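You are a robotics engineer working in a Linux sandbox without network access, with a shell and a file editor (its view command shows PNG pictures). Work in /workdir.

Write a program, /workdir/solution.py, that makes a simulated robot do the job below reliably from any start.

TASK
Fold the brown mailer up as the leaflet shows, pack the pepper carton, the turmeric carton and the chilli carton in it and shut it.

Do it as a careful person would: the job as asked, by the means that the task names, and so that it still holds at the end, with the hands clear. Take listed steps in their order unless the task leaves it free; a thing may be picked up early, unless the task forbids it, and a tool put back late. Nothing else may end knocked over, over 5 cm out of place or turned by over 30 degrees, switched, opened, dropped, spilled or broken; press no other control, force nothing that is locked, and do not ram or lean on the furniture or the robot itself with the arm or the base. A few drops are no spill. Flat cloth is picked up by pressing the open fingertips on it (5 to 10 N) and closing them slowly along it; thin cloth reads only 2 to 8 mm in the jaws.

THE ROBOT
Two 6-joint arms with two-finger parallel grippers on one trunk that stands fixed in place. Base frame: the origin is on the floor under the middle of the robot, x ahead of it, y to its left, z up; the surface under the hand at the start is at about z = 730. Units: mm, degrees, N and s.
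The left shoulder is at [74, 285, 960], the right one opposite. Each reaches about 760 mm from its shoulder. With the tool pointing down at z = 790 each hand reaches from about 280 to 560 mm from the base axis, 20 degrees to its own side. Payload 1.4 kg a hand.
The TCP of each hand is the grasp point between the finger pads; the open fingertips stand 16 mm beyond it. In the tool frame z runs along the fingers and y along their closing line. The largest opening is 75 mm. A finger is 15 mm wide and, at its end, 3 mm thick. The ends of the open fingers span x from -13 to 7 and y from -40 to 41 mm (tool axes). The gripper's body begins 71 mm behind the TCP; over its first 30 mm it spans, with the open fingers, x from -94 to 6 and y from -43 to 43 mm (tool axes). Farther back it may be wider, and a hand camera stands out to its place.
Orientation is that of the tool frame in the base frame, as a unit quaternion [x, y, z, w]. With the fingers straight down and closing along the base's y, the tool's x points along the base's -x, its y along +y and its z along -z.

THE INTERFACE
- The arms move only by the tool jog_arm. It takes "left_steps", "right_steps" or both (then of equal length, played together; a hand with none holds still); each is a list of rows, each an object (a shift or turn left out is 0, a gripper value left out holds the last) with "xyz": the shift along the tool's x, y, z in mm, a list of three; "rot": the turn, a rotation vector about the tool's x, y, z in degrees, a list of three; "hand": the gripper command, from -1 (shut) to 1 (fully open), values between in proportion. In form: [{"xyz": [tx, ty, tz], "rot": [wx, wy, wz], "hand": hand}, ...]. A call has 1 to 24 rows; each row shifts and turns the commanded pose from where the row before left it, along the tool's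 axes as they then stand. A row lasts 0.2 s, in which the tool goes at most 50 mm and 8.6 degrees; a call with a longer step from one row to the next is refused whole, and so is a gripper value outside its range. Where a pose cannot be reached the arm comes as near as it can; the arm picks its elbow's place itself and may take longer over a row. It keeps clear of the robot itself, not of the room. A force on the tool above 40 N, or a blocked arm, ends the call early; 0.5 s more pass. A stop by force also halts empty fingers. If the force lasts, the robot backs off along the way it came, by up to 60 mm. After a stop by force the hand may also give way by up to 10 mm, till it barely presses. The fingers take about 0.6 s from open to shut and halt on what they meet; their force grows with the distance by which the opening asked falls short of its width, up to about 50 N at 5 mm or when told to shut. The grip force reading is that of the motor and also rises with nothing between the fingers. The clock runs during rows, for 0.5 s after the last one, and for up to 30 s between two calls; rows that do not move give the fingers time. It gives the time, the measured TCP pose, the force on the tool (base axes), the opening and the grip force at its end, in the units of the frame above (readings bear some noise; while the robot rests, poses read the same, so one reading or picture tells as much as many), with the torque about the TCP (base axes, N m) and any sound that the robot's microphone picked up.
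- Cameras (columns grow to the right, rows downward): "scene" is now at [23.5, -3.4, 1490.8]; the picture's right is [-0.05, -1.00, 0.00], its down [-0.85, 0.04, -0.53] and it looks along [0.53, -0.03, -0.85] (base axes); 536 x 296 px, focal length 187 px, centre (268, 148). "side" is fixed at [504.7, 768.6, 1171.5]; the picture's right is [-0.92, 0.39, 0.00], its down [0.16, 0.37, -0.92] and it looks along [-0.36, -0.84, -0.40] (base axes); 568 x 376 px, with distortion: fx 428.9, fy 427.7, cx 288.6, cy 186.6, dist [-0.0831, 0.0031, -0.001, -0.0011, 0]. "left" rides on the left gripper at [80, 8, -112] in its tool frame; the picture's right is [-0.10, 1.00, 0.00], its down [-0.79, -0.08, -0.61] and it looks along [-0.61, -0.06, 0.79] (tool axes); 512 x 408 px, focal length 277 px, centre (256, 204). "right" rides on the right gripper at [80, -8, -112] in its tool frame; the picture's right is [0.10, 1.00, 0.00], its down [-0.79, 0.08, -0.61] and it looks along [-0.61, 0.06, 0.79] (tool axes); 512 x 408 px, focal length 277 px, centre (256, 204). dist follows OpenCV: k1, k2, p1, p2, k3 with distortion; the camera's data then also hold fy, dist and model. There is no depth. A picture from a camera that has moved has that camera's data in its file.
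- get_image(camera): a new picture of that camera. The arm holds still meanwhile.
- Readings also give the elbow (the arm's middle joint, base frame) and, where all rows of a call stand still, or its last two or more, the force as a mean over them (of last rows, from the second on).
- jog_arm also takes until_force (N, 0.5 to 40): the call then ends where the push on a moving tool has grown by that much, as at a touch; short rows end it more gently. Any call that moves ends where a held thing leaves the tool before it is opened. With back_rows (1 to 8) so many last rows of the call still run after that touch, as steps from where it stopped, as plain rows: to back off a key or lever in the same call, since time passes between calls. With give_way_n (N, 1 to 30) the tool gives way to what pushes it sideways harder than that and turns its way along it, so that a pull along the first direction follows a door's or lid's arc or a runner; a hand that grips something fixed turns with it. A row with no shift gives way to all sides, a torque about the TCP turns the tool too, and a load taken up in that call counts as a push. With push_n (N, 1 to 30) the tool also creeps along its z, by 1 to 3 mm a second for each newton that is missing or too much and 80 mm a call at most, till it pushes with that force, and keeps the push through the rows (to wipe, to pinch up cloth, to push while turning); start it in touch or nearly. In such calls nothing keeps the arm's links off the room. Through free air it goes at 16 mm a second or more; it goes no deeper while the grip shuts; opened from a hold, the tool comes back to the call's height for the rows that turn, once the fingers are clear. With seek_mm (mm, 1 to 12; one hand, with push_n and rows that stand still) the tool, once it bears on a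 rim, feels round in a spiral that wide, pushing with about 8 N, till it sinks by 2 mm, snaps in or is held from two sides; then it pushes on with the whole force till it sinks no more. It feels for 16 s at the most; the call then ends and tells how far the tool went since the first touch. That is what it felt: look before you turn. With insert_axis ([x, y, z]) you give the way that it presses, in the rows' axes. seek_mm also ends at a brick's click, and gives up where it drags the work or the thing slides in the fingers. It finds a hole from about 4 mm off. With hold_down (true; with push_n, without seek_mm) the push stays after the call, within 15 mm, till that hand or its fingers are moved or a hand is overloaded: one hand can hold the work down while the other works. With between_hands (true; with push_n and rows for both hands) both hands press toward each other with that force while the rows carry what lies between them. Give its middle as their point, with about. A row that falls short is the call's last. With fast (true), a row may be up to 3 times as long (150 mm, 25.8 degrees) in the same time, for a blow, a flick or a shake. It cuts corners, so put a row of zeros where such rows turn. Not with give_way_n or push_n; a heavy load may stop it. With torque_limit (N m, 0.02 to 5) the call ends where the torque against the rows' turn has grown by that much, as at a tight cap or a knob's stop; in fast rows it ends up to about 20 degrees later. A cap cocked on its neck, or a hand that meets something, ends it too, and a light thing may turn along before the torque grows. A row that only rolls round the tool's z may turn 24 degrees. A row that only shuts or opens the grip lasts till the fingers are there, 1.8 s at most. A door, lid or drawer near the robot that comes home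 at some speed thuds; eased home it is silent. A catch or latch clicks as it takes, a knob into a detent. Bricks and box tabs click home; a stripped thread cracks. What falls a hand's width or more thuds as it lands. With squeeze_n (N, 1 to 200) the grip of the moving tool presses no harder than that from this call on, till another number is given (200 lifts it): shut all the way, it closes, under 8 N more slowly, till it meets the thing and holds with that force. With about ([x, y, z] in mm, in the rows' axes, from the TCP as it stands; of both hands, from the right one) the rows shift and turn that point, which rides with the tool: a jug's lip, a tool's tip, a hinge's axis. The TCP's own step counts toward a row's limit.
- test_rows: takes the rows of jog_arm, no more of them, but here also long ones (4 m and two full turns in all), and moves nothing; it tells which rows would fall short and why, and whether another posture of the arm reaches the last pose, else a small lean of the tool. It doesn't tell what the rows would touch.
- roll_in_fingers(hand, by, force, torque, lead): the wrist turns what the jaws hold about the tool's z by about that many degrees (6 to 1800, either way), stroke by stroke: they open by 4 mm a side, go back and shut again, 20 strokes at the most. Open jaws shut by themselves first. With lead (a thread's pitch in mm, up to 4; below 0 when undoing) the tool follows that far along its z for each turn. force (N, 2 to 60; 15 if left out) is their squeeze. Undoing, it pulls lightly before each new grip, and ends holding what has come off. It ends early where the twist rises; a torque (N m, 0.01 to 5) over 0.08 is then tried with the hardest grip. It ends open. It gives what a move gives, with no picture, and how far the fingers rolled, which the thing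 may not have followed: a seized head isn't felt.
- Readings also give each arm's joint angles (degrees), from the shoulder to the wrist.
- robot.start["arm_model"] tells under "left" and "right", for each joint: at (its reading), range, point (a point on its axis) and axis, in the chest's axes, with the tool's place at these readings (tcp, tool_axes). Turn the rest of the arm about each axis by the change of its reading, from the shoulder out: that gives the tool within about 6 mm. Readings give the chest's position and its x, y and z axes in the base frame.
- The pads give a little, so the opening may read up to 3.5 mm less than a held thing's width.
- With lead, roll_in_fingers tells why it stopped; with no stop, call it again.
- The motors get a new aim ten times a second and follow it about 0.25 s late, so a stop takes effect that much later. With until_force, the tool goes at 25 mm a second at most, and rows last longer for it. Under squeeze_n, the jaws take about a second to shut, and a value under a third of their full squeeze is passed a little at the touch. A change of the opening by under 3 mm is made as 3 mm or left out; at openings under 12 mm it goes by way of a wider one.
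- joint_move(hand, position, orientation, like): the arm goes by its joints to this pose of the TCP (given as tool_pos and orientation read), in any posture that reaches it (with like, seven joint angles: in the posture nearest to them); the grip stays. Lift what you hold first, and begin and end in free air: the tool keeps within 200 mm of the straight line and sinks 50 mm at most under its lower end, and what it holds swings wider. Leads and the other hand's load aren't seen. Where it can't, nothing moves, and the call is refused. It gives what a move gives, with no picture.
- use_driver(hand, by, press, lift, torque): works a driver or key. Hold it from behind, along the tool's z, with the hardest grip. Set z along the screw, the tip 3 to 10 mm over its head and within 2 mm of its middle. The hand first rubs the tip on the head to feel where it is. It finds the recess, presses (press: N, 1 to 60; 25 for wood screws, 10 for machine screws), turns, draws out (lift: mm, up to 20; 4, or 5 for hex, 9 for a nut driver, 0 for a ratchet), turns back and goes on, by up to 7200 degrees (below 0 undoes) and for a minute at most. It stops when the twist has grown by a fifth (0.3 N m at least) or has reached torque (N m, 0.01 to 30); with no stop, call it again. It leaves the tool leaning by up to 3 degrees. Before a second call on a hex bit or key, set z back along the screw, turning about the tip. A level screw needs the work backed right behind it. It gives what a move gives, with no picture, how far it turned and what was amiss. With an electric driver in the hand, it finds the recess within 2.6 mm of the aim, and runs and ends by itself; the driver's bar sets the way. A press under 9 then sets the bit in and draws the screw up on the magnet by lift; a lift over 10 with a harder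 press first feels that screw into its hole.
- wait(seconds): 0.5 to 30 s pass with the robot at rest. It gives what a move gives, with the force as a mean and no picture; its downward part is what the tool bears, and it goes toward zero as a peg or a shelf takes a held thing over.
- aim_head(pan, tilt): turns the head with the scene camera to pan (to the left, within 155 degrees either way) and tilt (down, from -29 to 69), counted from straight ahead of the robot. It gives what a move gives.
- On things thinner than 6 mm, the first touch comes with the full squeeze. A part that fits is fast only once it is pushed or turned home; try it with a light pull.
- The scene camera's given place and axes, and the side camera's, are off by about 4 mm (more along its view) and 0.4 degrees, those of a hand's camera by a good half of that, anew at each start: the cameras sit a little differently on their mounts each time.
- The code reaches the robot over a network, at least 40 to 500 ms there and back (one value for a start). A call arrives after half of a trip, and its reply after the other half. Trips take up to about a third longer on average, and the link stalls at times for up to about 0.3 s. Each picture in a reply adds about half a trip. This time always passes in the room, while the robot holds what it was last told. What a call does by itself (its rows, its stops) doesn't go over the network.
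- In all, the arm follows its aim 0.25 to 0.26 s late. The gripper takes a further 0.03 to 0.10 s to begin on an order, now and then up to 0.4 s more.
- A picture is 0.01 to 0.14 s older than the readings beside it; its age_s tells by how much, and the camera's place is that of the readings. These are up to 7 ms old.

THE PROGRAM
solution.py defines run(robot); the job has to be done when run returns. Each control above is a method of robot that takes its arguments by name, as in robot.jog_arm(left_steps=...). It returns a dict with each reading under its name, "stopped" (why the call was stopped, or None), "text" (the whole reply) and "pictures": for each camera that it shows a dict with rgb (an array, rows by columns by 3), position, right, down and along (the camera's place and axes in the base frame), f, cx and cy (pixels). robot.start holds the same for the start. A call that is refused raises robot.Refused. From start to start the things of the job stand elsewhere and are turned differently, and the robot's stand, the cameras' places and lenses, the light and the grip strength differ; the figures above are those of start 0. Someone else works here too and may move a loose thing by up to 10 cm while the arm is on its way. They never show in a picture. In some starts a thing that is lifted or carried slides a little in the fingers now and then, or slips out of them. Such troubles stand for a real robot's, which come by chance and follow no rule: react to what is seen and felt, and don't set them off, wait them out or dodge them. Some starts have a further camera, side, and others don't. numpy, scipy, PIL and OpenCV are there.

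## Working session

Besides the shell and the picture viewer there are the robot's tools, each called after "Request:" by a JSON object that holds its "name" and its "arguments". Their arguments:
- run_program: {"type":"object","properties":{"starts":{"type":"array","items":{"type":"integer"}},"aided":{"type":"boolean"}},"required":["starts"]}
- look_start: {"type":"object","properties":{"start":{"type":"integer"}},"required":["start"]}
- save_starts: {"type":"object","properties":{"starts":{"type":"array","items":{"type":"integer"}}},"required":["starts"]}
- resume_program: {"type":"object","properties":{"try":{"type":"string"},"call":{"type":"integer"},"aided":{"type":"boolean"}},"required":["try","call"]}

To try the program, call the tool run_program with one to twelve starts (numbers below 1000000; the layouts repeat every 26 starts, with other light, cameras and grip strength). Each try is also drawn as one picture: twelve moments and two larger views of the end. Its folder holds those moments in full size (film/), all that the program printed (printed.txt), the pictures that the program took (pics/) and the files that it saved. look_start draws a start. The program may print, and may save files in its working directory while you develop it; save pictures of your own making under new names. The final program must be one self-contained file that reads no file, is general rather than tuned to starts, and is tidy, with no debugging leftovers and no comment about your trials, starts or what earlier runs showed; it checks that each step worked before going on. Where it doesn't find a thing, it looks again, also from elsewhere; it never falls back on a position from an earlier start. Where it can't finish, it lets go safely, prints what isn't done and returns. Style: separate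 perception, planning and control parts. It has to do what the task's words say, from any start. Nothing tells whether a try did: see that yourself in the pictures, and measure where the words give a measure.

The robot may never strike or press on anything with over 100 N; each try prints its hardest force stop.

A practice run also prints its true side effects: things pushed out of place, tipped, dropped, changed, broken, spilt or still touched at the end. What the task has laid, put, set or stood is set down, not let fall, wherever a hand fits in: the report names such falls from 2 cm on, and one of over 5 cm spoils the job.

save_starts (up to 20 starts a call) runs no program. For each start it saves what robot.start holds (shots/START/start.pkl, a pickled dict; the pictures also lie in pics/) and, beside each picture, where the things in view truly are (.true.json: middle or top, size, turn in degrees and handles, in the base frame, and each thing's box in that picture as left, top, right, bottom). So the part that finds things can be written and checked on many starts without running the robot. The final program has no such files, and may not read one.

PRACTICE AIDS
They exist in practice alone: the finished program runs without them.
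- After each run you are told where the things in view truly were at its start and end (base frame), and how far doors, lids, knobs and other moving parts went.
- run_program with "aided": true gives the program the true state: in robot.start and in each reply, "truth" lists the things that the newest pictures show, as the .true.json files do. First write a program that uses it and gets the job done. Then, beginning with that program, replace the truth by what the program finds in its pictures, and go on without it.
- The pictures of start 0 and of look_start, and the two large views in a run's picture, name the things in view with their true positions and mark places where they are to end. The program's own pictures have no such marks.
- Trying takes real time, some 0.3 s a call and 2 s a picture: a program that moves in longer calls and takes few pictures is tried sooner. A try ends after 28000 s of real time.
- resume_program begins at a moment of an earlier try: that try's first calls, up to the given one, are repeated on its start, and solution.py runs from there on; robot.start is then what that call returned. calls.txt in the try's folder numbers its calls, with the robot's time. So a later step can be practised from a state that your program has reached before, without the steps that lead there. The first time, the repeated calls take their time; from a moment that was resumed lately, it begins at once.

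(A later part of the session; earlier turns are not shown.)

Request:
{"name": "run_program", "arguments": {"starts": [130,156,108,134,143,149,154,118,131,133,137,141], "aided": true}}

```text
start 130: the program ran to its end; ended at 268 s after 179 calls; force stops 0; side effects: none; picture: runs/056_start130/film.png
truly, at the start (base frame, mm): brown mailer middle [237.0, -30.0, 741.0], turned -90.0 degrees; pepper carton middle [276.0, 310.0, 748.0], turned -164.0 degrees; brown mailer inside top [241.0, -30.0, 742.0], turned -90.0 degrees; turmeric carton middle [217.0, -333.0, 748.0], turned -117.0 degrees; chilli carton middle [354.0, -392.0, 748.0], turned 95.0 degrees; brown mailer back wall middle [309.0, -30.0, 741.0], turned to -0.0 degrees (shut 90.0, open 0.0); brown mailer left back ear middle [307.0, 73.0, 741.0], turned to 0.0 degrees (shut 90.0, open 0.0); sample parcel work board middle [305.0, -30.0, 735.0], turned -90.0 degrees; brown mailer left outer wall middle [237.0, 82.0, 741.0], turned to 0.0 degrees (shut 90.0, open 0.0); brown mailer left wall top middle [237.0, 110.0, 741.0], turned to -0.0 degrees (shut 90.0, open 0.0); brown mailer lid middle [380.0, -30.0, 741.0], turned to -0.0 degrees (shut 90.0, open 0.0); brown mailer left lid wing middle [381.0, 66.0, 741.0], turned to 0.0 degrees (shut 90.0, open 0.0); brown mailer front wall middle [165.0, -30.0, 741.0], turned to 0.0 degrees (shut 90.0, open 0.0); brown mailer left front ear middle [167.0, 73.0, 741.0], turned to -0.0 degrees (shut 90.0, open 0.0); brown mailer left inner wall middle [237.0, 138.0, 741.0], turned to -0.0 degrees (shut 90.0, open 0.0); brown mailer right back ear middle [307.0, -133.0, 741.0], turned to 0.0 degrees (shut 90.0, open 0.0)
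truly, at the end (base frame, mm): brown mailer middle [298.0, -65.0, 741.0], turned 7.0 degrees; pepper carton middle [362.0, 333.0, 748.0], turned -165.0 degrees; brown mailer inside top [297.0, -61.0, 742.0], turned 7.0 degrees; turmeric carton middle [217.0, -333.0, 748.0], turned -117.0 degrees; chilli carton middle [354.0, -392.0, 748.0], turned 95.0 degrees; brown mailer lid middle [280.0, 77.0, 741.0], turned to 0.1 degrees (shut 90.0, open 0.0); brown mailer back wall middle [289.0, 7.0, 741.0], turned to -0.1 degrees (shut 90.0, open 0.0); brown mailer front wall middle [307.0, -136.0, 741.0], turned to 0.0 degrees (shut 90.0, open 0.0); sample parcel work board middle [305.0, -30.0, 735.0], turned -90.0 degrees; brown mailer left front ear middle [204.0, -147.0, 741.0], turned to 0.2 degrees (shut 90.0, open 0.0); brown mailer left lid wing middle [184.0, 66.0, 741.0], turned to 0.3 degrees (shut 90.0, open 0.0); brown mailer tuck flap middle [271.0, 144.0, 741.0], turned to 0.3 degrees (shut 90.0, open 0.0); brown mailer right lid wing middle [376.0, 90.0, 741.0], turned to 0.3 degrees (shut 90.0, open 0.0); brown mailer left back ear middle [187.0, -8.0, 741.0], turned to 0.3 degrees (shut 90.0, open 0.0); brown mailer right back ear middle [391.0, 18.0, 741.0], turned to 0.3 degrees (shut 90.0, open 0.0); brown mailer right front ear middle [409.0, -121.0, 741.0], turned to 0.2 degrees (shut 90.0, open 0.0)
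truly, parts that move: brown mailer back wall turns from 90 (shut) to 0 (open) degrees: -0 at the start, -0.1 to 0.1 on the way, -0.1 at the end; brown mailer left back ear turns from 90 (shut) to 0 (open) degrees: 0 at the start, 0 to 0.3 on the way, 0.3 at the end; brown mailer left outer wall turns from 90 (shut) to 0 (open) degrees: 0 at the start, 0 to 0.1 on the way, 0 at the end; brown mailer left wall top turns from 90 (shut) to 0 (open) degrees: -0 at the start, -0 to -0 on the way, 0 at the end; brown mailer lid turns from 90 (shut) to 0 (open) degrees: -0 at the start, -0.1 to 0.1 on the way, 0.1 at the end; brown mailer left lid wing turns from 90 (shut) to 0 (open) degrees: 0 at the start, -0.1 to 0.3 on the way, 0.3 at the end; brown mailer front wall turns from 90 (shut) to 0 (open) degrees: 0 at the start, 0 to 0.2 on the way, 0 at the end; brown mailer left front ear turns from 90 (shut) to 0 (open) degrees: -0 at the start, -0 to 0.2 on the way, 0.2 at the end
#0 0s looking for the blank
#11 14s folding the front wall up
While laying the blank straight: left hand out of reach, approached as far as the arm can.
While laying the blank straight: right hand out of reach, approached as far as the arm can.
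While laying the blank straight: left hand out of reach, approached as far as the arm can.
While laying the blank straight: stopped in row 3 (left hand): the arm was blocked (hand on something outside); the commanded pose is now the measured one.
While laying the blank straight: left hand out of reach, approached as far as the arm can.
While laying the blank straight: stopped in row 2 (left hand): the arm was blocked (hand on something outside); the commanded pose is now the measured one.
While laying the blank straight: stopped in row 3 (left hand): the arm was blocked (hand on something outside); the commanded pose is now the measured one.
While laying the blank straight: left hand out of reach, approached as far as the arm can.
While laying the blank straight: right hand out of reach, approached as far as the arm can.
{'back': 0, 'bearL': 0, 'outerL': 0, 'topL': 0, 'lid': 0, 'wingL': 0, 'front': 0, 'fearL': 0, 'innerL': 0, 'bearR': 0, 'innerR': 0, 'topR': 0, 'outerR': 0, 'fearR': 0, 'wingR': 0, 'tuck': 0}
CRASH ensure:1931 < ensure:2527 < lay_blank:1972 < fold_front:1995 < action2:2521 < ensure:1926 Failure('laying the blank straight')

start 156: the program ran to its end; ended at 416 s after 219 calls; force stops 0; side effects: none; picture: runs/056_start156/film.png
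truly, at the start (base frame, mm): brown mailer middle [237.0, -30.0, 741.0], turned -90.0 degrees; pepper carton middle [276.0, 310.0, 748.0], turned -164.0 degrees; brown mailer inside top [241.0, -30.0, 742.0], turned -90.0 degrees; turmeric carton middle [217.0, -333.0, 748.0], turned -117.0 degrees; chilli carton middle [354.0, -392.0, 748.0], turned 95.0 degrees; brown mailer back wall middle [309.0, -30.0, 741.0], turned to -0.0 degrees (shut 90.0, open 0.0); brown mailer left back ear middle [307.0, 73.0, 741.0], turned to 0.0 degrees (shut 90.0, open 0.0); sample parcel work board middle [305.0, -30.0, 735.0], turned -90.0 degrees; brown mailer left outer wall middle [237.0, 82.0, 741.0], turned to 0.0 degrees (shut 90.0, open 0.0); brown mailer left wall top middle [237.0, 110.0, 741.0], turned to -0.0 degrees (shut 90.0, open 0.0); brown mailer lid middle [380.0, -30.0, 741.0], turned to -0.0 degrees (shut 90.0, open 0.0); brown mailer left lid wing middle [381.0, 66.0, 741.0], turned to 0.0 degrees (shut 90.0, open 0.0); brown mailer front wall middle [165.0, -30.0, 741.0], turned to 0.0 degrees (shut 90.0, open 0.0); brown mailer right inner wall middle [237.0, -198.0, 741.0], turned to -0.0 degrees (shut 90.0, open 0.0); brown mailer left front ear middle [167.0, 73.0, 741.0], turned to -0.0 degrees (shut 90.0, open 0.0); brown mailer left inner wall middle [237.0, 138.0, 741.0], turned to -0.0 degrees (shut 90.0, open 0.0)
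truly, at the end (base frame, mm): brown mailer middle [272.0, -3.0, 741.0], turned -89.0 degrees; pepper carton middle [360.0, 331.0, 748.0], turned -165.0 degrees; brown mailer inside top [276.0, -3.0, 742.0], turned -89.0 degrees; turmeric carton middle [217.0, -333.0, 748.0], turned -117.0 degrees; chilli carton middle [354.0, -392.0, 748.0], turned 95.0 degrees; brown mailer right front ear middle [220.0, -107.0, 764.0], turned to -0.3 degrees (shut 90.0, open 0.0); brown mailer left front ear middle [217.0, 99.0, 764.0], turned to -0.3 degrees (shut 90.0, open 0.0); brown mailer left outer wall middle [270.0, 109.0, 741.0], turned to -0.0 degrees (shut 90.0, open 0.0); brown mailer right outer wall middle [274.0, -115.0, 741.0], turned to -0.0 degrees (shut 90.0, open 0.0); brown mailer left wall top middle [270.0, 138.0, 741.0], turned to 0.4 degrees (shut 90.0, open 0.0); brown mailer right wall top middle [275.0, -143.0, 741.0], turned to 0.4 degrees (shut 90.0, open 0.0); brown mailer left back ear middle [341.0, 102.0, 741.0], turned to 0.2 degrees (shut 90.0, open 0.0); brown mailer left inner wall middle [269.0, 165.0, 741.0], turned to -0.0 degrees (shut 90.0, open 0.0); brown mailer right back ear middle [344.0, -104.0, 741.0], turned to 0.1 degrees (shut 90.0, open 0.0); brown mailer right inner wall middle [275.0, -171.0, 741.0], turned to -0.0 degrees (shut 90.0, open 0.0); brown mailer front wall middle [218.0, -4.0, 765.0], turned to 72.2 degrees (shut 90.0, open 0.0)
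truly, parts that move: brown mailer back wall turns from 90 (shut) to 0 (open) degrees: -0 at the start, -0.3 to -0 on the way, 0 at the end; brown mailer left back ear turns from 90 (shut) to 0 (open) degrees: 0 at the start, 0 to 0.2 on the way, 0.2 at the end; brown mailer left outer wall turns from 90 (shut) to 0 (open) degrees: 0 at the start, 0 to 0.1 on the way, -0 at the end; brown mailer left wall top turns from 90 (shut) to 0 (open) degrees: -0 at the start, -0 to 0.4 on the way, 0.4 at the end; brown mailer lid turns from 90 (shut) to 0 (open) degrees: -0 at the start, -0.1 to 0.2 on the way, 0 at the end; brown mailer left lid wing turns from 90 (shut) to 0 (open) degrees: 0 at the start, -0.1 to 0.2 on the way, 0.1 at the end; brown mailer front wall turns from 90 (shut) to 0 (open) degrees: 0 at the start, 0 to 142.2 on the way, 72.2 at the end; brown mailer right inner wall turns from 90 (shut) to 0 (open) degrees: -0 at the start, -0 to -0 on the way, -0 at the end
#0 0s looking for the blank
#11 18s folding the front wall up
#107 204s lifting the lid
While lifting the lid: no free way (10 mm short).
#193 368s lifting the lid
While lifting the lid: no free way (11 mm short).
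#209 396s lifting the lid
While lifting the lid: no free way (10 mm short).
{'back': 0, 'bearL': 0, 'outerL': 0, 'topL': 0, 'lid': 0, 'wingL': 0, 'front': 72, 'innerR': 0, 'fearL': 0, 'innerL': 0, 'topR': 0, 'outerR': 0, 'bearR': 0, 'fearR': 0, 'wingR': 0, 'tuck': 0}
CRASH ensure:1931 < ensure:2527 < work:1944 < EXPERIMENT:2556 < run:2546 Failure('lifting the lid')

start 108: the program ran to its end; ended at 660 s after 340 calls; force stops 0; side effects: none; picture: runs/056_start108/film.png
truly, at the start (base frame, mm): brown mailer middle [472.0, -66.0, 741.0], turned -45.0 degrees; pepper carton middle [397.0, 173.0, 748.0], turned -70.0 degrees; brown mailer inside top [474.0, -63.0, 742.0], turned -45.0 degrees; turmeric carton middle [610.0, -318.0, 748.0], turned 28.0 degrees; chilli carton middle [689.0, -200.0, 748.0], turned -80.0 degrees; brown mailer left inner wall middle [353.0, 53.0, 741.0], turned to -0.0 degrees (shut 90.0, open 0.0); brown mailer left wall top middle [372.0, 33.0, 741.0], turned to -0.0 degrees (shut 90.0, open 0.0); brown mailer left outer wall middle [392.0, 13.0, 741.0], turned to 0.0 degrees (shut 90.0, open 0.0); brown mailer left back ear middle [448.0, 57.0, 741.0], turned to 0.0 degrees (shut 90.0, open 0.0); brown mailer left front ear middle [349.0, -43.0, 741.0], turned to -0.0 degrees (shut 90.0, open 0.0); brown mailer left lid wing middle [505.0, 104.0, 741.0], turned to 0.0 degrees (shut 90.0, open 0.0); brown mailer back wall middle [523.0, -15.0, 741.0], turned to -0.0 degrees (shut 90.0, open 0.0); brown mailer front wall middle [421.0, -116.0, 741.0], turned to 0.0 degrees (shut 90.0, open 0.0); sample parcel work board middle [520.0, -18.0, 735.0], turned -45.0 degrees; brown mailer lid middle [573.0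, 35.0, 741.0], turned to -0.0 degrees (shut 90.0, open 0.0); brown mailer tuck flap middle [621.0, 83.0, 741.0], turned to -0.0 degrees (shut 90.0, open 0.0)
truly, at the end (base frame, mm): brown mailer middle [378.0, 3.0, 741.0], turned -92.0 degrees; pepper carton middle [392.0, 48.0, 750.0], turned -95.0 degrees; brown mailer inside top [382.0, 3.0, 742.0], turned -92.0 degrees; turmeric carton middle [389.0, 8.0, 750.0], turned 84.0 degrees; chilli carton middle [387.0, -33.0, 750.0], turned -97.0 degrees; brown mailer right wall top middle [376.0, -81.0, 793.0], turned to 88.7 degrees (shut 90.0, open 0.0); brown mailer left wall top middle [381.0, 87.0, 793.0], turned to 89.9 degrees (shut 90.0, open 0.0); brown mailer right lid wing middle [374.0, -70.0, 776.0], turned to 103.3 degrees (shut 90.0, open 0.0); brown mailer right front ear middle [349.0, -80.0, 766.0], turned to 89.4 degrees (shut 90.0, open 0.0); brown mailer left lid wing middle [379.0, 80.0, 776.0], turned to 91.9 degrees (shut 90.0, open 0.0); brown mailer left front ear middle [354.0, 87.0, 766.0], turned to 89.4 degrees (shut 90.0, open 0.0); brown mailer right inner wall middle [376.0, -78.0, 768.0], turned to 90.5 degrees (shut 90.0, open 0.0); brown mailer right outer wall middle [376.0, -83.0, 767.0], turned to 89.5 degrees (shut 90.0, open 0.0); brown mailer lid middle [378.0, 3.0, 795.0], turned to 86.4 degrees (shut 90.0, open 0.0); brown mailer left outer wall middle [381.0, 89.0, 767.0], turned to 89.5 degrees (shut 90.0, open 0.0); brown mailer left inner wall middle [381.0, 84.0, 768.0], turned to 89.3 degrees (shut 90.0, open 0.0)
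truly, parts that move: brown mailer left inner wall turns from 90 (shut) to 0 (open) degrees: -0 at the start, -0 to 110.4 on the way, 89.3 at the end; brown mailer left wall top turns from 90 (shut) to 0 (open) degrees: -0 at the start, -0.9 to 100.8 on the way, 89.9 at the end; brown mailer left outer wall turns from 90 (shut) to 0 (open) degrees: 0 at the start, -0.4 to 90.5 on the way, 89.5 at the end; brown mailer left back ear turns from 90 (shut) to 0 (open) degrees: 0 at the start, -47.8 to 172 on the way, 89.4 at the end; brown mailer left front ear turns from 90 (shut) to 0 (open) degrees: -0 at the start, -5.7 to 172 on the way, 89.4 at the end; brown mailer left lid wing turns from 90 (shut) to 0 (open) degrees: 0 at the start, -13.2 to 172 on the way, 91.9 at the end; brown mailer back wall turns from 90 (shut) to 0 (open) degrees: -0 at the start, -0 to 158.1 on the way, 91.5 at the end; brown mailer front wall turns from 90 (shut) to 0 (open) degrees: 0 at the start, 0 to 146.8 on the way, 89.1 at the end
#0 0s looking for the blank
#11 15s folding the front wall up
#83 128s lifting the lid
While lifting the lid: the mailer is not where it was.
#99 160s lifting the lid
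#119 206s folding the back wall up
#129 235s folding the ears in
#144 267s folding the ears in
#151 281s folding the ears in
#167 313s folding the ears in
#174 328s rolling the side walls in
#198 378s rolling the side walls in
#221 427s packing the pepper carton
#240 464s packing the turmeric carton
#257 498s packing the chilli carton
#275 534s pushing the cartons together
#285 550s shutting the lid
{'innerL': 89, 'topL': 90, 'outerL': 90, 'bearL': 89, 'fearL': 89, 'wingL': 92, 'back': 92, 'front': 89, 'lid': 86, 'tuck': 93, 'fearR': 89, 'outerR': 90, 'topR': 89, 'innerR': 90, 'bearR': 89, 'wingR': 103}
ALL DONE 654.9

start 134: the program ran to its end; ended at 687 s after 339 calls; force stops 0; side effects: none; picture: runs/056_start134/film.png
truly, at the start (base frame, mm): brown mailer middle [472.0, -66.0, 741.0], turned -45.0 degrees; pepper carton middle [397.0, 173.0, 748.0], turned -70.0 degrees; brown mailer inside top [474.0, -63.0, 742.0], turned -45.0 degrees; turmeric carton middle [610.0, -318.0, 748.0], turned 28.0 degrees; chilli carton middle [689.0, -200.0, 748.0], turned -80.0 degrees; brown mailer front wall middle [421.0, -116.0, 741.0], turned to 0.0 degrees (shut 90.0, open 0.0); brown mailer right front ear middle [495.0, -188.0, 741.0], turned to -0.0 degrees (shut 90.0, open 0.0); brown mailer left front ear middle [349.0, -43.0, 741.0], turned to -0.0 degrees (shut 90.0, open 0.0); brown mailer left inner wall middle [353.0, 53.0, 741.0], turned to -0.0 degrees (shut 90.0, open 0.0); brown mailer left wall top middle [372.0, 33.0, 741.0], turned to -0.0 degrees (shut 90.0, open 0.0); brown mailer left outer wall middle [392.0, 13.0, 741.0], turned to 0.0 degrees (shut 90.0, open 0.0); brown mailer right outer wall middle [551.0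, -145.0, 741.0], turned to 0.0 degrees (shut 90.0, open 0.0); brown mailer left back ear middle [448.0, 57.0, 741.0], turned to 0.0 degrees (shut 90.0, open 0.0); brown mailer right wall top middle [571.0, -165.0, 741.0], turned to -0.0 degrees (shut 90.0, open 0.0); brown mailer right inner wall middle [590.0, -185.0, 741.0], turned to -0.0 degrees (shut 90.0, open 0.0); sample parcel work board middle [520.0, -18.0, 735.0], turned -45.0 degrees
truly, at the end (base frame, mm): brown mailer middle [383.0, 10.0, 741.0], turned -92.0 degrees; pepper carton middle [388.0, 52.0, 750.0], turned -93.0 degrees; brown mailer inside top [387.0, 10.0, 742.0], turned -92.0 degrees; turmeric carton middle [389.0, 12.0, 750.0], turned -94.0 degrees; chilli carton middle [383.0, -28.0, 750.0], turned -93.0 degrees; brown mailer right wall top middle [379.0, -74.0, 793.0], turned to 90.8 degrees (shut 90.0, open 0.0); brown mailer left wall top middle [386.0, 94.0, 793.0], turned to 92.7 degrees (shut 90.0, open 0.0); brown mailer right lid wing middle [379.0, -63.0, 774.0], turned to 103.3 degrees (shut 90.0, open 0.0); brown mailer right front ear middle [353.0, -72.0, 766.0], turned to 89.4 degrees (shut 90.0, open 0.0); brown mailer left lid wing middle [385.0, 86.0, 774.0], turned to 93.7 degrees (shut 90.0, open 0.0); brown mailer left front ear middle [359.0, 95.0, 766.0], turned to 89.4 degrees (shut 90.0, open 0.0); brown mailer right outer wall middle [379.0, -76.0, 767.0], turned to 89.5 degrees (shut 90.0, open 0.0); brown mailer right inner wall middle [379.0, -71.0, 768.0], turned to 88.4 degrees (shut 90.0, open 0.0); brown mailer left outer wall middle [386.0, 96.0, 767.0], turned to 89.5 degrees (shut 90.0, open 0.0); brown mailer left inner wall middle [386.0, 91.0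, 767.0], turned to 86.5 degrees (shut 90.0, open 0.0); brown mailer lid middle [383.0, 10.0, 793.0], turned to 88.8 degrees (shut 90.0, open 0.0)
truly, parts that move: brown mailer front wall turns from 90 (shut) to 0 (open) degrees: 0 at the start, 0 to 146.1 on the way, 89.1 at the end; brown mailer right front ear turns from 90 (shut) to 0 (open) degrees: -0 at the start, -14.7 to 172 on the way, 89.4 at the end; brown mailer left front ear turns from 90 (shut) to 0 (open) degrees: -0 at the start, -4.4 to 172 on the way, 89.4 at the end; brown mailer left inner wall turns from 90 (shut) to 0 (open) degrees: -0 at the start, -0 to 108.6 on the way, 86.5 at the end; brown mailer left wall top turns from 90 (shut) to 0 (open) degrees: -0 at the start, -1 to 102.9 on the way, 92.7 at the end; brown mailer left outer wall turns from 90 (shut) to 0 (open) degrees: 0 at the start, -0.2 to 90.5 on the way, 89.5 at the end; brown mailer right outer wall turns from 90 (shut) to 0 (open) degrees: 0 at the start, 0 to 90.5 on the way, 89.5 at the end; brown mailer left back ear turns from 90 (shut) to 0 (open) degrees: 0 at the start, -46.6 to 172 on the way, 89.4 at the end
#0 0s looking for the blank
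#11 17s folding the front wall up
#79 130s lifting the lid
#98 172s folding the back wall up
#108 203s folding the ears in
#123 236s folding the ears in
#130 251s folding the ears in
#146 285s folding the ears in
#153 300s rolling the side walls in
#177 354s rolling the side walls in
#200 402s packing the pepper carton
#219 442s packing the turmeric carton
#245 497s packing the chilli carton
#274 553s pushing the cartons together
#284 570s shutting the lid
{'front': 89, 'fearR': 89, 'fearL': 89, 'innerL': 86, 'topL': 93, 'outerL': 90, 'outerR': 90, 'bearL': 89, 'topR': 91, 'innerR': 88, 'back': 92, 'wingL': 94, 'lid': 89, 'tuck': 91, 'bearR': 89, 'wingR': 103}
ALL DONE 682.4

start 143: the program ran to its end; ended at 613 s after 322 calls; force stops 0; side effects: none; picture: runs/056_start143/film.png
truly, at the start (base frame, mm): brown mailer middle [401.0, -66.0, 741.0], turned -45.0 degrees; pepper carton middle [216.0, 7.0, 748.0], turned -156.0 degrees; brown mailer inside top [404.0, -63.0, 742.0], turned -45.0 degrees; turmeric carton middle [617.0, -248.0, 748.0], turned 51.0 degrees; chilli carton middle [595.0, -140.0, 748.0], turned 114.0 degrees; brown mailer left inner wall middle [282.0, 53.0, 741.0], turned to -0.0 degrees (shut 90.0, open 0.0); brown mailer left wall top middle [302.0, 33.0, 741.0], turned to -0.0 degrees (shut 90.0, open 0.0); brown mailer left outer wall middle [322.0, 13.0, 741.0], turned to 0.0 degrees (shut 90.0, open 0.0); brown mailer left front ear middle [278.0, -43.0, 741.0], turned to -0.0 degrees (shut 90.0, open 0.0); brown mailer front wall middle [350.0, -116.0, 741.0], turned to 0.0 degrees (shut 90.0, open 0.0); brown mailer right front ear middle [424.0, -188.0, 741.0], turned to -0.0 degrees (shut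 90.0, open 0.0); brown mailer left back ear middle [378.0, 57.0, 741.0], turned to 0.0 degrees (shut 90.0, open 0.0); brown mailer right outer wall middle [480.0, -145.0, 741.0], turned to 0.0 degrees (shut 90.0, open 0.0); brown mailer right wall top middle [500.0, -165.0, 741.0], turned to -0.0 degrees (shut 90.0, open 0.0); brown mailer left lid wing middle [434.0, 104.0, 741.0], turned to 0.0 degrees (shut 90.0, open 0.0); brown mailer right inner wall middle [520.0, -185.0, 741.0], turned to -0.0 degrees (shut 90.0, open 0.0)
truly, at the end (base frame, mm): brown mailer middle [379.0, -24.0, 741.0], turned -92.0 degrees; pepper carton middle [392.0, 14.0, 750.0], turned -95.0 degrees; brown mailer inside top [383.0, -24.0, 742.0], turned -92.0 degrees; turmeric carton middle [379.0, -25.0, 750.0], turned 85.0 degrees; chilli carton middle [381.0, -66.0, 750.0], turned 85.0 degrees; brown mailer right wall top middle [376.0, -108.0, 793.0], turned to 84.6 degrees (shut 90.0, open 0.0); brown mailer left wall top middle [383.0, 59.0, 793.0], turned to 91.0 degrees (shut 90.0, open 0.0); brown mailer right lid wing middle [375.0, -97.0, 774.0], turned to 103.3 degrees (shut 90.0, open 0.0); brown mailer right front ear middle [349.0, -107.0, 766.0], turned to 89.4 degrees (shut 90.0, open 0.0); brown mailer left front ear middle [356.0, 60.0, 766.0], turned to 89.4 degrees (shut 90.0, open 0.0); brown mailer left lid wing middle [382.0, 52.0, 774.0], turned to 93.1 degrees (shut 90.0, open 0.0); brown mailer right inner wall middle [376.0, -105.0, 768.0], turned to 94.6 degrees (shut 90.0, open 0.0); brown mailer right outer wall middle [376.0, -110.0, 767.0], turned to 89.5 degrees (shut 90.0, open 0.0); brown mailer left inner wall middle [383.0, 57.0, 768.0], turned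 to 88.2 degrees (shut 90.0, open 0.0); brown mailer left outer wall middle [383.0, 62.0, 767.0], turned to 89.5 degrees (shut 90.0, open 0.0); brown mailer lid middle [379.0, -24.0, 793.0], turned to 88.9 degrees (shut 90.0, open 0.0)
truly, parts that move: brown mailer left inner wall turns from 90 (shut) to 0 (open) degrees: -0 at the start, -0 to 107.9 on the way, 88.2 at the end; brown mailer left wall top turns from 90 (shut) to 0 (open) degrees: -0 at the start, -0.9 to 100.5 on the way, 91 at the end; brown mailer left outer wall turns from 90 (shut) to 0 (open) degrees: 0 at the start, -0.1 to 90.5 on the way, 89.5 at the end; brown mailer left front ear turns from 90 (shut) to 0 (open) degrees: -0 at the start, -5.1 to 172 on the way, 89.4 at the end; brown mailer front wall turns from 90 (shut) to 0 (open) degrees: 0 at the start, 0 to 146.7 on the way, 89 at the end; brown mailer right front ear turns from 90 (shut) to 0 (open) degrees: -0 at the start, -16.7 to 172 on the way, 89.4 at the end; brown mailer left back ear turns from 90 (shut) to 0 (open) degrees: 0 at the start, -33.7 to 171.7 on the way, 89.4 at the end; brown mailer right outer wall turns from 90 (shut) to 0 (open) degrees: 0 at the start, 0 to 90.5 on the way, 89.5 at the end
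#0 0s looking for the blank
#11 15s folding the front wall up
#78 127s lifting the lid
#98 167s folding the back wall up
#108 195s folding the ears in
#123 227s folding the ears in
#130 241s folding the ears in
#146 272s folding the ears in
#153 286s rolling the side walls in
#177 336s rolling the side walls in
#200 380s packing the pepper carton
#226 428s packing the turmeric carton
#243 462s packing the chilli carton
#260 493s pushing the cartons together
#270 508s shutting the lid
{'innerL': 88, 'topL': 91, 'outerL': 90, 'fearL': 89, 'front': 89, 'fearR': 89, 'bearL': 89, 'outerR': 90, 'topR': 85, 'wingL': 93, 'innerR': 95, 'back': 92, 'lid': 89, 'bearR': 89, 'wingR': 103, 'tuck': 91}
ALL DONE 608.2

start 149: the program ran to its end; ended at 476 s after 234 calls; force stops 1, the hardest at 40 N; side effects: none; picture: runs/056_start149/film.png
truly, at the start (base frame, mm): brown mailer middle [401.0, -66.0, 741.0], turned -45.0 degrees; pepper carton middle [339.0, 158.0, 748.0], turned 103.0 degrees; brown mailer inside top [404.0, -63.0, 742.0], turned -45.0 degrees; turmeric carton middle [580.0, -308.0, 748.0], turned 59.0 degrees; chilli carton middle [676.0, -245.0, 748.0], turned -128.0 degrees; brown mailer left inner wall middle [282.0, 53.0, 741.0], turned to -0.0 degrees (shut 90.0, open 0.0); brown mailer left wall top middle [302.0, 33.0, 741.0], turned to -0.0 degrees (shut 90.0, open 0.0); brown mailer left outer wall middle [322.0, 13.0, 741.0], turned to 0.0 degrees (shut 90.0, open 0.0); brown mailer left front ear middle [278.0, -43.0, 741.0], turned to -0.0 degrees (shut 90.0, open 0.0); brown mailer left back ear middle [378.0, 57.0, 741.0], turned to 0.0 degrees (shut 90.0, open 0.0); brown mailer right front ear middle [424.0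, -188.0, 741.0], turned to -0.0 degrees (shut 90.0, open 0.0); brown mailer front wall middle [350.0, -116.0, 741.0], turned to 0.0 degrees (shut 90.0, open 0.0); brown mailer left lid wing middle [434.0, 104.0, 741.0], turned to 0.0 degrees (shut 90.0, open 0.0); brown mailer back wall middle [452.0, -15.0, 741.0], turned to -0.0 degrees (shut 90.0, open 0.0); sample parcel work board middle [449.0, -18.0, 735.0], turned -45.0 degrees; brown mailer right outer wall middle [480.0, -145.0, 741.0], turned to 0.0 degrees (shut 90.0, open 0.0)
truly, at the end (base frame, mm): brown mailer middle [370.0, -22.0, 741.0], turned -88.0 degrees; pepper carton middle [317.0, 319.0, 748.0], turned 99.0 degrees; brown mailer inside top [374.0, -22.0, 742.0], turned -88.0 degrees; turmeric carton middle [580.0, -308.0, 748.0], turned 59.0 degrees; chilli carton middle [676.0, -245.0, 748.0], turned -128.0 degrees; brown mailer right front ear middle [317.0, -126.0, 763.0], turned to -4.5 degrees (shut 90.0, open 0.0); brown mailer right lid wing middle [408.0, -117.0, 838.0], turned to 13.1 degrees (shut 90.0, open 0.0); brown mailer right outer wall middle [373.0, -134.0, 741.0], turned to 0.6 degrees (shut 90.0, open 0.0); brown mailer left lid wing middle [400.0, 74.0, 838.0], turned to 21.2 degrees (shut 90.0, open 0.0); brown mailer front wall middle [315.0, -23.0, 765.0], turned to 70.0 degrees (shut 90.0, open 0.0); brown mailer right wall top middle [374.0, -162.0, 742.0], turned to -0.0 degrees (shut 90.0, open 0.0); brown mailer right back ear middle [425.0, -121.0, 766.0], turned to -24.8 degrees (shut 90.0, open 0.0); brown mailer right inner wall middle [375.0, -190.0, 742.0], turned to -0.0 degrees (shut 90.0, open 0.0); brown mailer lid middle [410.0, -21.0, 838.0],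 turned to -0.5 degrees (shut 90.0, open 0.0); brown mailer back wall middle [414.0, -20.0, 767.0], turned to 94.0 degrees (shut 90.0, open 0.0); brown mailer tuck flap middle [406.0, -21.0, 905.0], turned to -0.4 degrees (shut 90.0, open 0.0)
truly, parts that move: brown mailer left inner wall turns from 90 (shut) to 0 (open) degrees: -0 at the start, -0 to 1.2 on the way, 0.9 at the end; brown mailer left wall top turns from 90 (shut) to 0 (open) degrees: -0 at the start, -0.9 to 1.7 on the way, 1 at the end; brown mailer left outer wall turns from 90 (shut) to 0 (open) degrees: 0 at the start, -0.1 to 7.5 on the way, 0 at the end; brown mailer left front ear turns from 90 (shut) to 0 (open) degrees: -0 at the start, -7.4 to 0.1 on the way, -4.9 at the end; brown mailer left back ear turns from 90 (shut) to 0 (open) degrees: 0 at the start, -54.3 to 10 on the way, 2.8 at the end; brown mailer right front ear turns from 90 (shut) to 0 (open) degrees: -0 at the start, -17.6 to 0.1 on the way, -4.5 at the end; brown mailer front wall turns from 90 (shut) to 0 (open) degrees: 0 at the start, 0 to 147.2 on the way, 70 at the end; brown mailer left lid wing turns from 90 (shut) to 0 (open) degrees: 0 at the start, -9.3 to 45.5 on the way, 21.2 at the end
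#0 0s looking for the blank
#11 16s folding the front wall up
#69 112s lifting the lid
#89 156s folding the back wall up
While folding the back wall up: stopped in row 8 (right hand): the force on the tool passed its limit at 40 N (the readings are from after the stop); the commanded pose is now the measured one.
#103 190s folding the back wall up
While folding the back wall up: the front wall is not between the fingers.
#114 210s folding the back wall up
#137 259s folding the ears in
#153 304s folding the ears in
#169 338s folding the ears in
#185 373s folding the ears in
#201 408s folding the ears in
#217 441s folding the ears in
{'innerL': 1, 'topL': 1, 'outerL': 0, 'fearL': -5, 'bearL': 3, 'fearR': -4, 'front': 70, 'wingL': 21, 'back': 94, 'outerR': 1, 'innerR': 0, 'topR': 0, 'lid': 0, 'bearR': -25, 'wingR': 13, 'tuck': 0}
CRASH ensure:1931 < ensure:2527 < fold_ears:2093 < work:1947 < EXPERIMENT:2556 < run:2546 Failure('folding the ears in')

start 154: the program ran to its end; ended at 581 s after 311 calls; force stops 0; side effects: none; picture: runs/056_start154/film.png
truly, at the start (base frame, mm): brown mailer middle [436.0, -30.0, 741.0], turned -45.0 degrees; pepper carton middle [238.0, 180.0, 748.0], turned -33.0 degrees; brown mailer inside top [439.0, -27.0, 742.0], turned -45.0 degrees; turmeric carton middle [572.0, -259.0, 748.0], turned 92.0 degrees; chilli carton middle [666.0, -293.0, 748.0], turned 81.0 degrees; brown mailer left inner wall middle [318.0, 88.0, 741.0], turned to -0.0 degrees (shut 90.0, open 0.0); brown mailer left wall top middle [337.0, 69.0, 741.0], turned to -0.0 degrees (shut 90.0, open 0.0); brown mailer left front ear middle [314.0, -7.0, 741.0], turned to -0.0 degrees (shut 90.0, open 0.0); brown mailer left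 outer wall middle [357.0, 49.0, 741.0], turned to 0.0 degrees (shut 90.0, open 0.0); brown mailer left back ear middle [413.0, 92.0, 741.0], turned to 0.0 degrees (shut 90.0, open 0.0); brown mailer front wall middle [386.0, -81.0, 741.0], turned to 0.0 degrees (shut 90.0, open 0.0); brown mailer left lid wing middle [470.0, 140.0, 741.0], turned to 0.0 degrees (shut 90.0, open 0.0); brown mailer back wall middle [487.0, 21.0, 741.0], turned to -0.0 degrees (shut 90.0, open 0.0); sample parcel work board middle [484.0, 18.0, 735.0], turned -45.0 degrees; brown mailer lid middle [537.0, 71.0, 741.0], turned to -0.0 degrees (shut 90.0, open 0.0); brown mailer right front ear middle [460.0, -153.0, 741.0], turned to -0.0 degrees (shut 90.0, open 0.0)
truly, at the end (base frame, mm): brown mailer middle [382.0, 2.0, 741.0], turned -92.0 degrees; pepper carton middle [393.0, 38.0, 750.0], turned -98.0 degrees; brown mailer inside top [386.0, 2.0, 742.0], turned -92.0 degrees; turmeric carton middle [389.0, -2.0, 750.0], turned 82.0 degrees; chilli carton middle [388.0, -41.0, 750.0], turned 82.0 degrees; brown mailer right wall top middle [379.0, -81.0, 793.0], turned to 87.4 degrees (shut 90.0, open 0.0); brown mailer left wall top middle [386.0, 86.0, 793.0], turned to 89.8 degrees (shut 90.0, open 0.0); brown mailer right lid wing middle [379.0, -71.0, 774.0], turned to 103.3 degrees (shut 90.0, open 0.0); brown mailer right front ear middle [352.0, -80.0, 766.0], turned to 89.4 degrees (shut 90.0, open 0.0); brown mailer left front ear middle [359.0, 87.0, 766.0], turned to 89.4 degrees (shut 90.0, open 0.0); brown mailer left lid wing middle [385.0, 79.0, 774.0], turned to 92.8 degrees (shut 90.0, open 0.0); brown mailer right inner wall middle [379.0, -78.0, 768.0],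 turned to 91.8 degrees (shut 90.0, open 0.0); brown mailer right outer wall middle [379.0, -84.0, 767.0], turned to 89.5 degrees (shut 90.0, open 0.0); brown mailer left inner wall middle [386.0, 83.0, 768.0], turned to 89.4 degrees (shut 90.0, open 0.0); brown mailer left outer wall middle [386.0, 88.0, 767.0], turned to 89.5 degrees (shut 90.0, open 0.0); brown mailer lid middle [382.0, 2.0, 793.0], turned to 89.1 degrees (shut 90.0, open 0.0)
truly, parts that move: brown mailer left inner wall turns from 90 (shut) to 0 (open) degrees: -0 at the start, -0 to 111.1 on the way, 89.4 at the end; brown mailer left wall top turns from 90 (shut) to 0 (open) degrees: -0 at the start, -0.9 to 102.3 on the way, 89.8 at the end; brown mailer left front ear turns from 90 (shut) to 0 (open) degrees: -0 at the start, -4.3 to 172 on the way, 89.4 at the end; brown mailer left outer wall turns from 90 (shut) to 0 (open) degrees: 0 at the start, -0.1 to 90.5 on the way, 89.5 at the end; brown mailer left back ear turns from 90 (shut) to 0 (open) degrees: 0 at the start, -38.9 to 172 on the way, 89.4 at the end; brown mailer front wall turns from 90 (shut) to 0 (open) degrees: 0 at the start, 0 to 145.7 on the way, 89 at the end; brown mailer left lid wing turns from 90 (shut) to 0 (open) degrees: 0 at the start, -6.9 to 172 on the way, 92.8 at the end; brown mailer back wall turns from 90 (shut) to 0 (open) degrees: -0 at the start, -0 to 155.8 on the way, 91.5 at the end
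#0 0s looking for the blank
#11 14s folding the front wall up
#59 84s lifting the lid
#79 123s folding the back wall up
#89 150s folding the ears in
#104 181s folding the ears in
#111 194s folding the ears in
#127 224s folding the ears in
#134 238s rolling the side walls in
#159 294s rolling the side walls in
#182 336s packing the pepper carton
#212 396s packing the turmeric carton
#229 429s packing the chilli carton
#247 462s pushing the cartons together
#257 478s shutting the lid
{'innerL': 89, 'topL': 90, 'fearL': 89, 'outerL': 90, 'bearL': 89, 'front': 89, 'wingL': 93, 'back': 92, 'lid': 89, 'fearR': 89, 'outerR': 90, 'topR': 87, 'bearR': 89, 'innerR': 92, 'wingR': 103, 'tuck': 90}
ALL DONE 577.0

start 118: the program ran to its end; ended at 618 s after 336 calls; force stops 0; side effects: none; picture: runs/056_start118/film.png
truly, at the start (base frame, mm): brown mailer middle [432.0, -94.0, 741.0], turned -18.0 degrees; pepper carton middle [230.0, 196.0, 748.0], turned 140.0 degrees; brown mailer inside top [433.0, -90.0, 742.0], turned -18.0 degrees; turmeric carton middle [706.0, -233.0, 748.0], turned 90.0 degrees; chilli carton middle [591.0, -336.0, 748.0], turned 142.0 degrees; brown mailer left front ear middle [312.0, -130.0, 741.0], turned to -0.0 degrees (shut 90.0, open 0.0); brown mailer front wall middle [410.0, -162.0, 741.0], turned to 0.0 degrees (shut 90.0, open 0.0); brown mailer left inner wall middle [272.0, -43.0, 741.0], turned to -0.0 degrees (shut 90.0, open 0.0); brown mailer left back ear middle [355.0, 4.0, 741.0], turned to 0.0 degrees (shut 90.0, open 0.0); brown mailer left wall top middle [298.0, -51.0, 741.0], turned to -0.0 degrees (shut 90.0, open 0.0); brown mailer left lid wing middle [383.0, 72.0, 741.0], turned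 to 0.0 degrees (shut 90.0, open 0.0); brown mailer left outer wall middle [325.0, -60.0, 741.0], turned to 0.0 degrees (shut 90.0, open 0.0); brown mailer right front ear middle [509.0, -192.0, 741.0], turned to -0.0 degrees (shut 90.0, open 0.0); sample parcel work board middle [438.0, -10.0, 735.0], turned -45.0 degrees; brown mailer back wall middle [454.0, -25.0, 741.0], turned to -0.0 degrees (shut 90.0, open 0.0); brown mailer lid middle [475.0, 42.0, 741.0], turned to -0.0 degrees (shut 90.0, open 0.0)
truly, at the end (base frame, mm): brown mailer middle [377.0, -24.0, 741.0], turned -92.0 degrees; pepper carton middle [388.0, 18.0, 750.0], turned 85.0 degrees; brown mailer inside top [381.0, -24.0, 742.0], turned -92.0 degrees; turmeric carton middle [388.0, -23.0, 750.0], turned 85.0 degrees; chilli carton middle [381.0, -63.0, 750.0], turned 86.0 degrees; brown mailer right wall top middle [374.0, -108.0, 793.0], turned to 89.6 degrees (shut 90.0, open 0.0); brown mailer left wall top middle [380.0, 60.0, 793.0], turned to 90.7 degrees (shut 90.0, open 0.0); brown mailer right lid wing middle [373.0, -97.0, 775.0], turned to 103.3 degrees (shut 90.0, open 0.0); brown mailer right front ear middle [347.0, -106.0, 766.0], turned to 89.4 degrees (shut 90.0, open 0.0); brown mailer left lid wing middle [378.0, 53.0, 775.0], turned to 93.1 degrees (shut 90.0, open 0.0); brown mailer left front ear middle [353.0, 61.0, 766.0], turned to 89.4 degrees (shut 90.0, open 0.0); brown mailer right inner wall middle [374.0, -105.0, 768.0], turned to 89.6 degrees (shut 90.0, open 0.0); brown mailer right outer wall middle [374.0, -110.0, 767.0], turned to 89.5 degrees (shut 90.0, open 0.0); brown mailer lid middle [377.0, -24.0, 794.0], turned to 87.6 degrees (shut 90.0,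 open 0.0); brown mailer left inner wall middle [380.0, 57.0, 768.0], turned to 88.5 degrees (shut 90.0, open 0.0); brown mailer left outer wall middle [380.0, 62.0, 767.0], turned to 89.5 degrees (shut 90.0, open 0.0)
truly, parts that move: brown mailer left front ear turns from 90 (shut) to 0 (open) degrees: -0 at the start, -4.5 to 172 on the way, 89.4 at the end; brown mailer front wall turns from 90 (shut) to 0 (open) degrees: 0 at the start, 0 to 146 on the way, 89 at the end; brown mailer left inner wall turns from 90 (shut) to 0 (open) degrees: -0 at the start, -0 to 108.4 on the way, 88.5 at the end; brown mailer left back ear turns from 90 (shut) to 0 (open) degrees: 0 at the start, -38 to 172 on the way, 89.4 at the end; brown mailer left wall top turns from 90 (shut) to 0 (open) degrees: -0 at the start, -0.9 to 100.6 on the way, 90.7 at the end; brown mailer left lid wing turns from 90 (shut) to 0 (open) degrees: 0 at the start, -7.2 to 172 on the way, 93.1 at the end; brown mailer left outer wall turns from 90 (shut) to 0 (open) degrees: 0 at the start, -0.2 to 90.5 on the way, 89.5 at the end; brown mailer right front ear turns from 90 (shut) to 0 (open) degrees: -0 at the start, -14.5 to 172 on the way, 89.4 at the end
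#0 0s looking for the blank
#11 15s folding the front wall up
#81 116s lifting the lid
#100 158s folding the back wall up
#110 186s folding the ears in
#125 218s folding the ears in
#132 231s folding the ears in
#148 262s folding the ears in
#155 276s rolling the side walls in
#179 327s rolling the side walls in
#202 370s packing the pepper carton
#228 417s packing the turmeric carton
#254 465s packing the chilli carton
#271 496s pushing the cartons together
#281 511s shutting the lid
{'fearL': 89, 'front': 89, 'innerL': 88, 'bearL': 89, 'topL': 91, 'wingL': 93, 'outerL': 90, 'fearR': 89, 'back': 92, 'lid': 88, 'tuck': 92, 'wingR': 103, 'outerR': 90, 'topR': 90, 'innerR': 90, 'bearR': 89}
ALL DONE 613.3

start 131: the program ran to its end; ended at 582 s after 319 calls; force stops 0; side effects: none; picture: runs/056_start131/film.png
truly, at the start (base frame, mm): brown mailer middle [401.0, 5.0, 741.0], turned -45.0 degrees; pepper carton middle [256.0, 248.0, 748.0], turned -132.0 degrees; brown mailer inside top [404.0, 8.0, 742.0], turned -45.0 degrees; turmeric carton middle [552.0, -187.0, 748.0], turned -11.0 degrees; chilli carton middle [677.0, -146.0, 748.0], turned -64.0 degrees; brown mailer left wall top middle [302.0, 104.0, 741.0], turned to -0.0 degrees (shut 90.0, open 0.0); brown mailer left inner wall middle [282.0, 124.0, 741.0], turned to -0.0 degrees (shut 90.0, open 0.0); brown mailer left outer wall middle [322.0, 84.0, 741.0], turned to 0.0 degrees (shut 90.0, open 0.0); brown mailer left back ear middle [378.0, 128.0, 741.0], turned to 0.0 degrees (shut 90.0, open 0.0); brown mailer left front ear middle [278.0, 28.0, 741.0], turned to -0.0 degrees (shut 90.0, open 0.0); brown mailer left lid wing middle [434.0, 175.0, 741.0], turned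 to 0.0 degrees (shut 90.0, open 0.0); brown mailer back wall middle [452.0, 56.0, 741.0], turned to -0.0 degrees (shut 90.0, open 0.0); sample parcel work board middle [449.0, 53.0, 735.0], turned -45.0 degrees; brown mailer front wall middle [350.0, -46.0, 741.0], turned to 0.0 degrees (shut 90.0, open 0.0); brown mailer right front ear middle [424.0, -117.0, 741.0], turned to -0.0 degrees (shut 90.0, open 0.0); brown mailer lid middle [502.0, 106.0, 741.0], turned to -0.0 degrees (shut 90.0, open 0.0)
truly, at the end (base frame, mm): brown mailer middle [382.0, 8.0, 741.0], turned -92.0 degrees; pepper carton middle [397.0, 48.0, 750.0], turned -94.0 degrees; brown mailer inside top [386.0, 8.0, 742.0], turned -92.0 degrees; turmeric carton middle [392.0, 7.0, 750.0], turned -95.0 degrees; chilli carton middle [386.0, -33.0, 750.0], turned -95.0 degrees; brown mailer right wall top middle [379.0, -75.0, 793.0], turned to 89.3 degrees (shut 90.0, open 0.0); brown mailer left wall top middle [386.0, 92.0, 793.0], turned to 91.2 degrees (shut 90.0, open 0.0); brown mailer right lid wing middle [378.0, -65.0, 775.0], turned to 103.3 degrees (shut 90.0, open 0.0); brown mailer right front ear middle [352.0, -74.0, 766.0], turned to 89.4 degrees (shut 90.0, open 0.0); brown mailer left front ear middle [359.0, 93.0, 766.0], turned to 89.4 degrees (shut 90.0, open 0.0); brown mailer left lid wing middle [384.0, 85.0, 774.0], turned to 92.4 degrees (shut 90.0, open 0.0); brown mailer right inner wall middle [379.0, -72.0, 768.0], turned to 89.9 degrees (shut 90.0, open 0.0); brown mailer right outer wall middle [379.0, -78.0, 767.0], turned to 89.5 degrees (shut 90.0, open 0.0); brown mailer lid middle [382.0, 8.0, 793.0], turned to 88.3 degrees (shut 90.0, open 0.0); brown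 mailer left outer wall middle [386.0, 94.0, 767.0], turned to 89.5 degrees (shut 90.0, open 0.0); brown mailer left inner wall middle [386.0, 89.0, 768.0], turned to 88.0 degrees (shut 90.0, open 0.0)
truly, parts that move: brown mailer left wall top turns from 90 (shut) to 0 (open) degrees: -0 at the start, -1 to 100.5 on the way, 91.2 at the end; brown mailer left inner wall turns from 90 (shut) to 0 (open) degrees: -0 at the start, -0 to 107.7 on the way, 88 at the end; brown mailer left outer wall turns from 90 (shut) to 0 (open) degrees: 0 at the start, -0.2 to 90.5 on the way, 89.5 at the end; brown mailer left back ear turns from 90 (shut) to 0 (open) degrees: 0 at the start, -41.9 to 172 on the way, 89.4 at the end; brown mailer left front ear turns from 90 (shut) to 0 (open) degrees: -0 at the start, -4.3 to 172 on the way, 89.4 at the end; brown mailer left lid wing turns from 90 (shut) to 0 (open) degrees: 0 at the start, -7.9 to 172 on the way, 92.4 at the end; brown mailer back wall turns from 90 (shut) to 0 (open) degrees: -0 at the start, -0 to 156.5 on the way, 91.5 at the end; brown mailer front wall turns from 90 (shut) to 0 (open) degrees: 0 at the start, 0 to 146.5 on the way, 89.1 at the end
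#0 0s looking for the blank
#11 13s folding the front wall up
#74 110s lifting the lid
#93 148s folding the back wall up
#103 175s folding the ears in
#118 206s folding the ears in
#125 219s folding the ears in
#141 249s folding the ears in
#148 262s rolling the side walls in
#171 310s rolling the side walls in
#194 352s packing the pepper carton
#220 397s packing the turmeric carton
#237 429s packing the chilli carton
#254 459s pushing the cartons together
#264 474s shutting the lid
{'topL': 91, 'innerL': 88, 'outerL': 90, 'bearL': 89, 'fearL': 89, 'wingL': 92, 'back': 92, 'front': 89, 'fearR': 89, 'lid': 88, 'outerR': 90, 'topR': 89, 'innerR': 90, 'bearR': 89, 'wingR': 103, 'tuck': 91}
ALL DONE 577.0

start 133: the program ran to its end; ended at 851 s after 410 calls; force stops 1, the hardest at 40 N; side effects: none; picture: runs/056_start133/film.png
truly, at the start (base frame, mm): brown mailer middle [472.0, -66.0, 741.0], turned -45.0 degrees; pepper carton middle [310.0, 218.0, 748.0], turned -2.0 degrees; brown mailer inside top [474.0, -63.0, 742.0], turned -45.0 degrees; turmeric carton middle [591.0, -317.0, 748.0], turned 116.0 degrees; chilli carton middle [670.0, -124.0, 748.0], turned 160.0 degrees; brown mailer front wall middle [421.0, -116.0, 741.0], turned to 0.0 degrees (shut 90.0, open 0.0); brown mailer left front ear middle [349.0, -43.0, 741.0], turned to -0.0 degrees (shut 90.0, open 0.0); brown mailer right front ear middle [495.0, -188.0, 741.0], turned to -0.0 degrees (shut 90.0, open 0.0); brown mailer left inner wall middle [353.0, 53.0, 741.0], turned to -0.0 degrees (shut 90.0, open 0.0); brown mailer left outer wall middle [392.0, 13.0, 741.0], turned to 0.0 degrees (shut 90.0, open 0.0); brown mailer left wall top middle [372.0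, 33.0, 741.0], turned to -0.0 degrees (shut 90.0, open 0.0); brown mailer right outer wall middle [551.0, -145.0, 741.0], turned to 0.0 degrees (shut 90.0, open 0.0); brown mailer right wall top middle [571.0, -165.0, 741.0], turned to -0.0 degrees (shut 90.0, open 0.0); brown mailer back wall middle [523.0, -15.0, 741.0], turned to -0.0 degrees (shut 90.0, open 0.0); sample parcel work board middle [520.0, -18.0, 735.0], turned -45.0 degrees; brown mailer right inner wall middle [590.0, -185.0, 741.0], turned to -0.0 degrees (shut 90.0, open 0.0)
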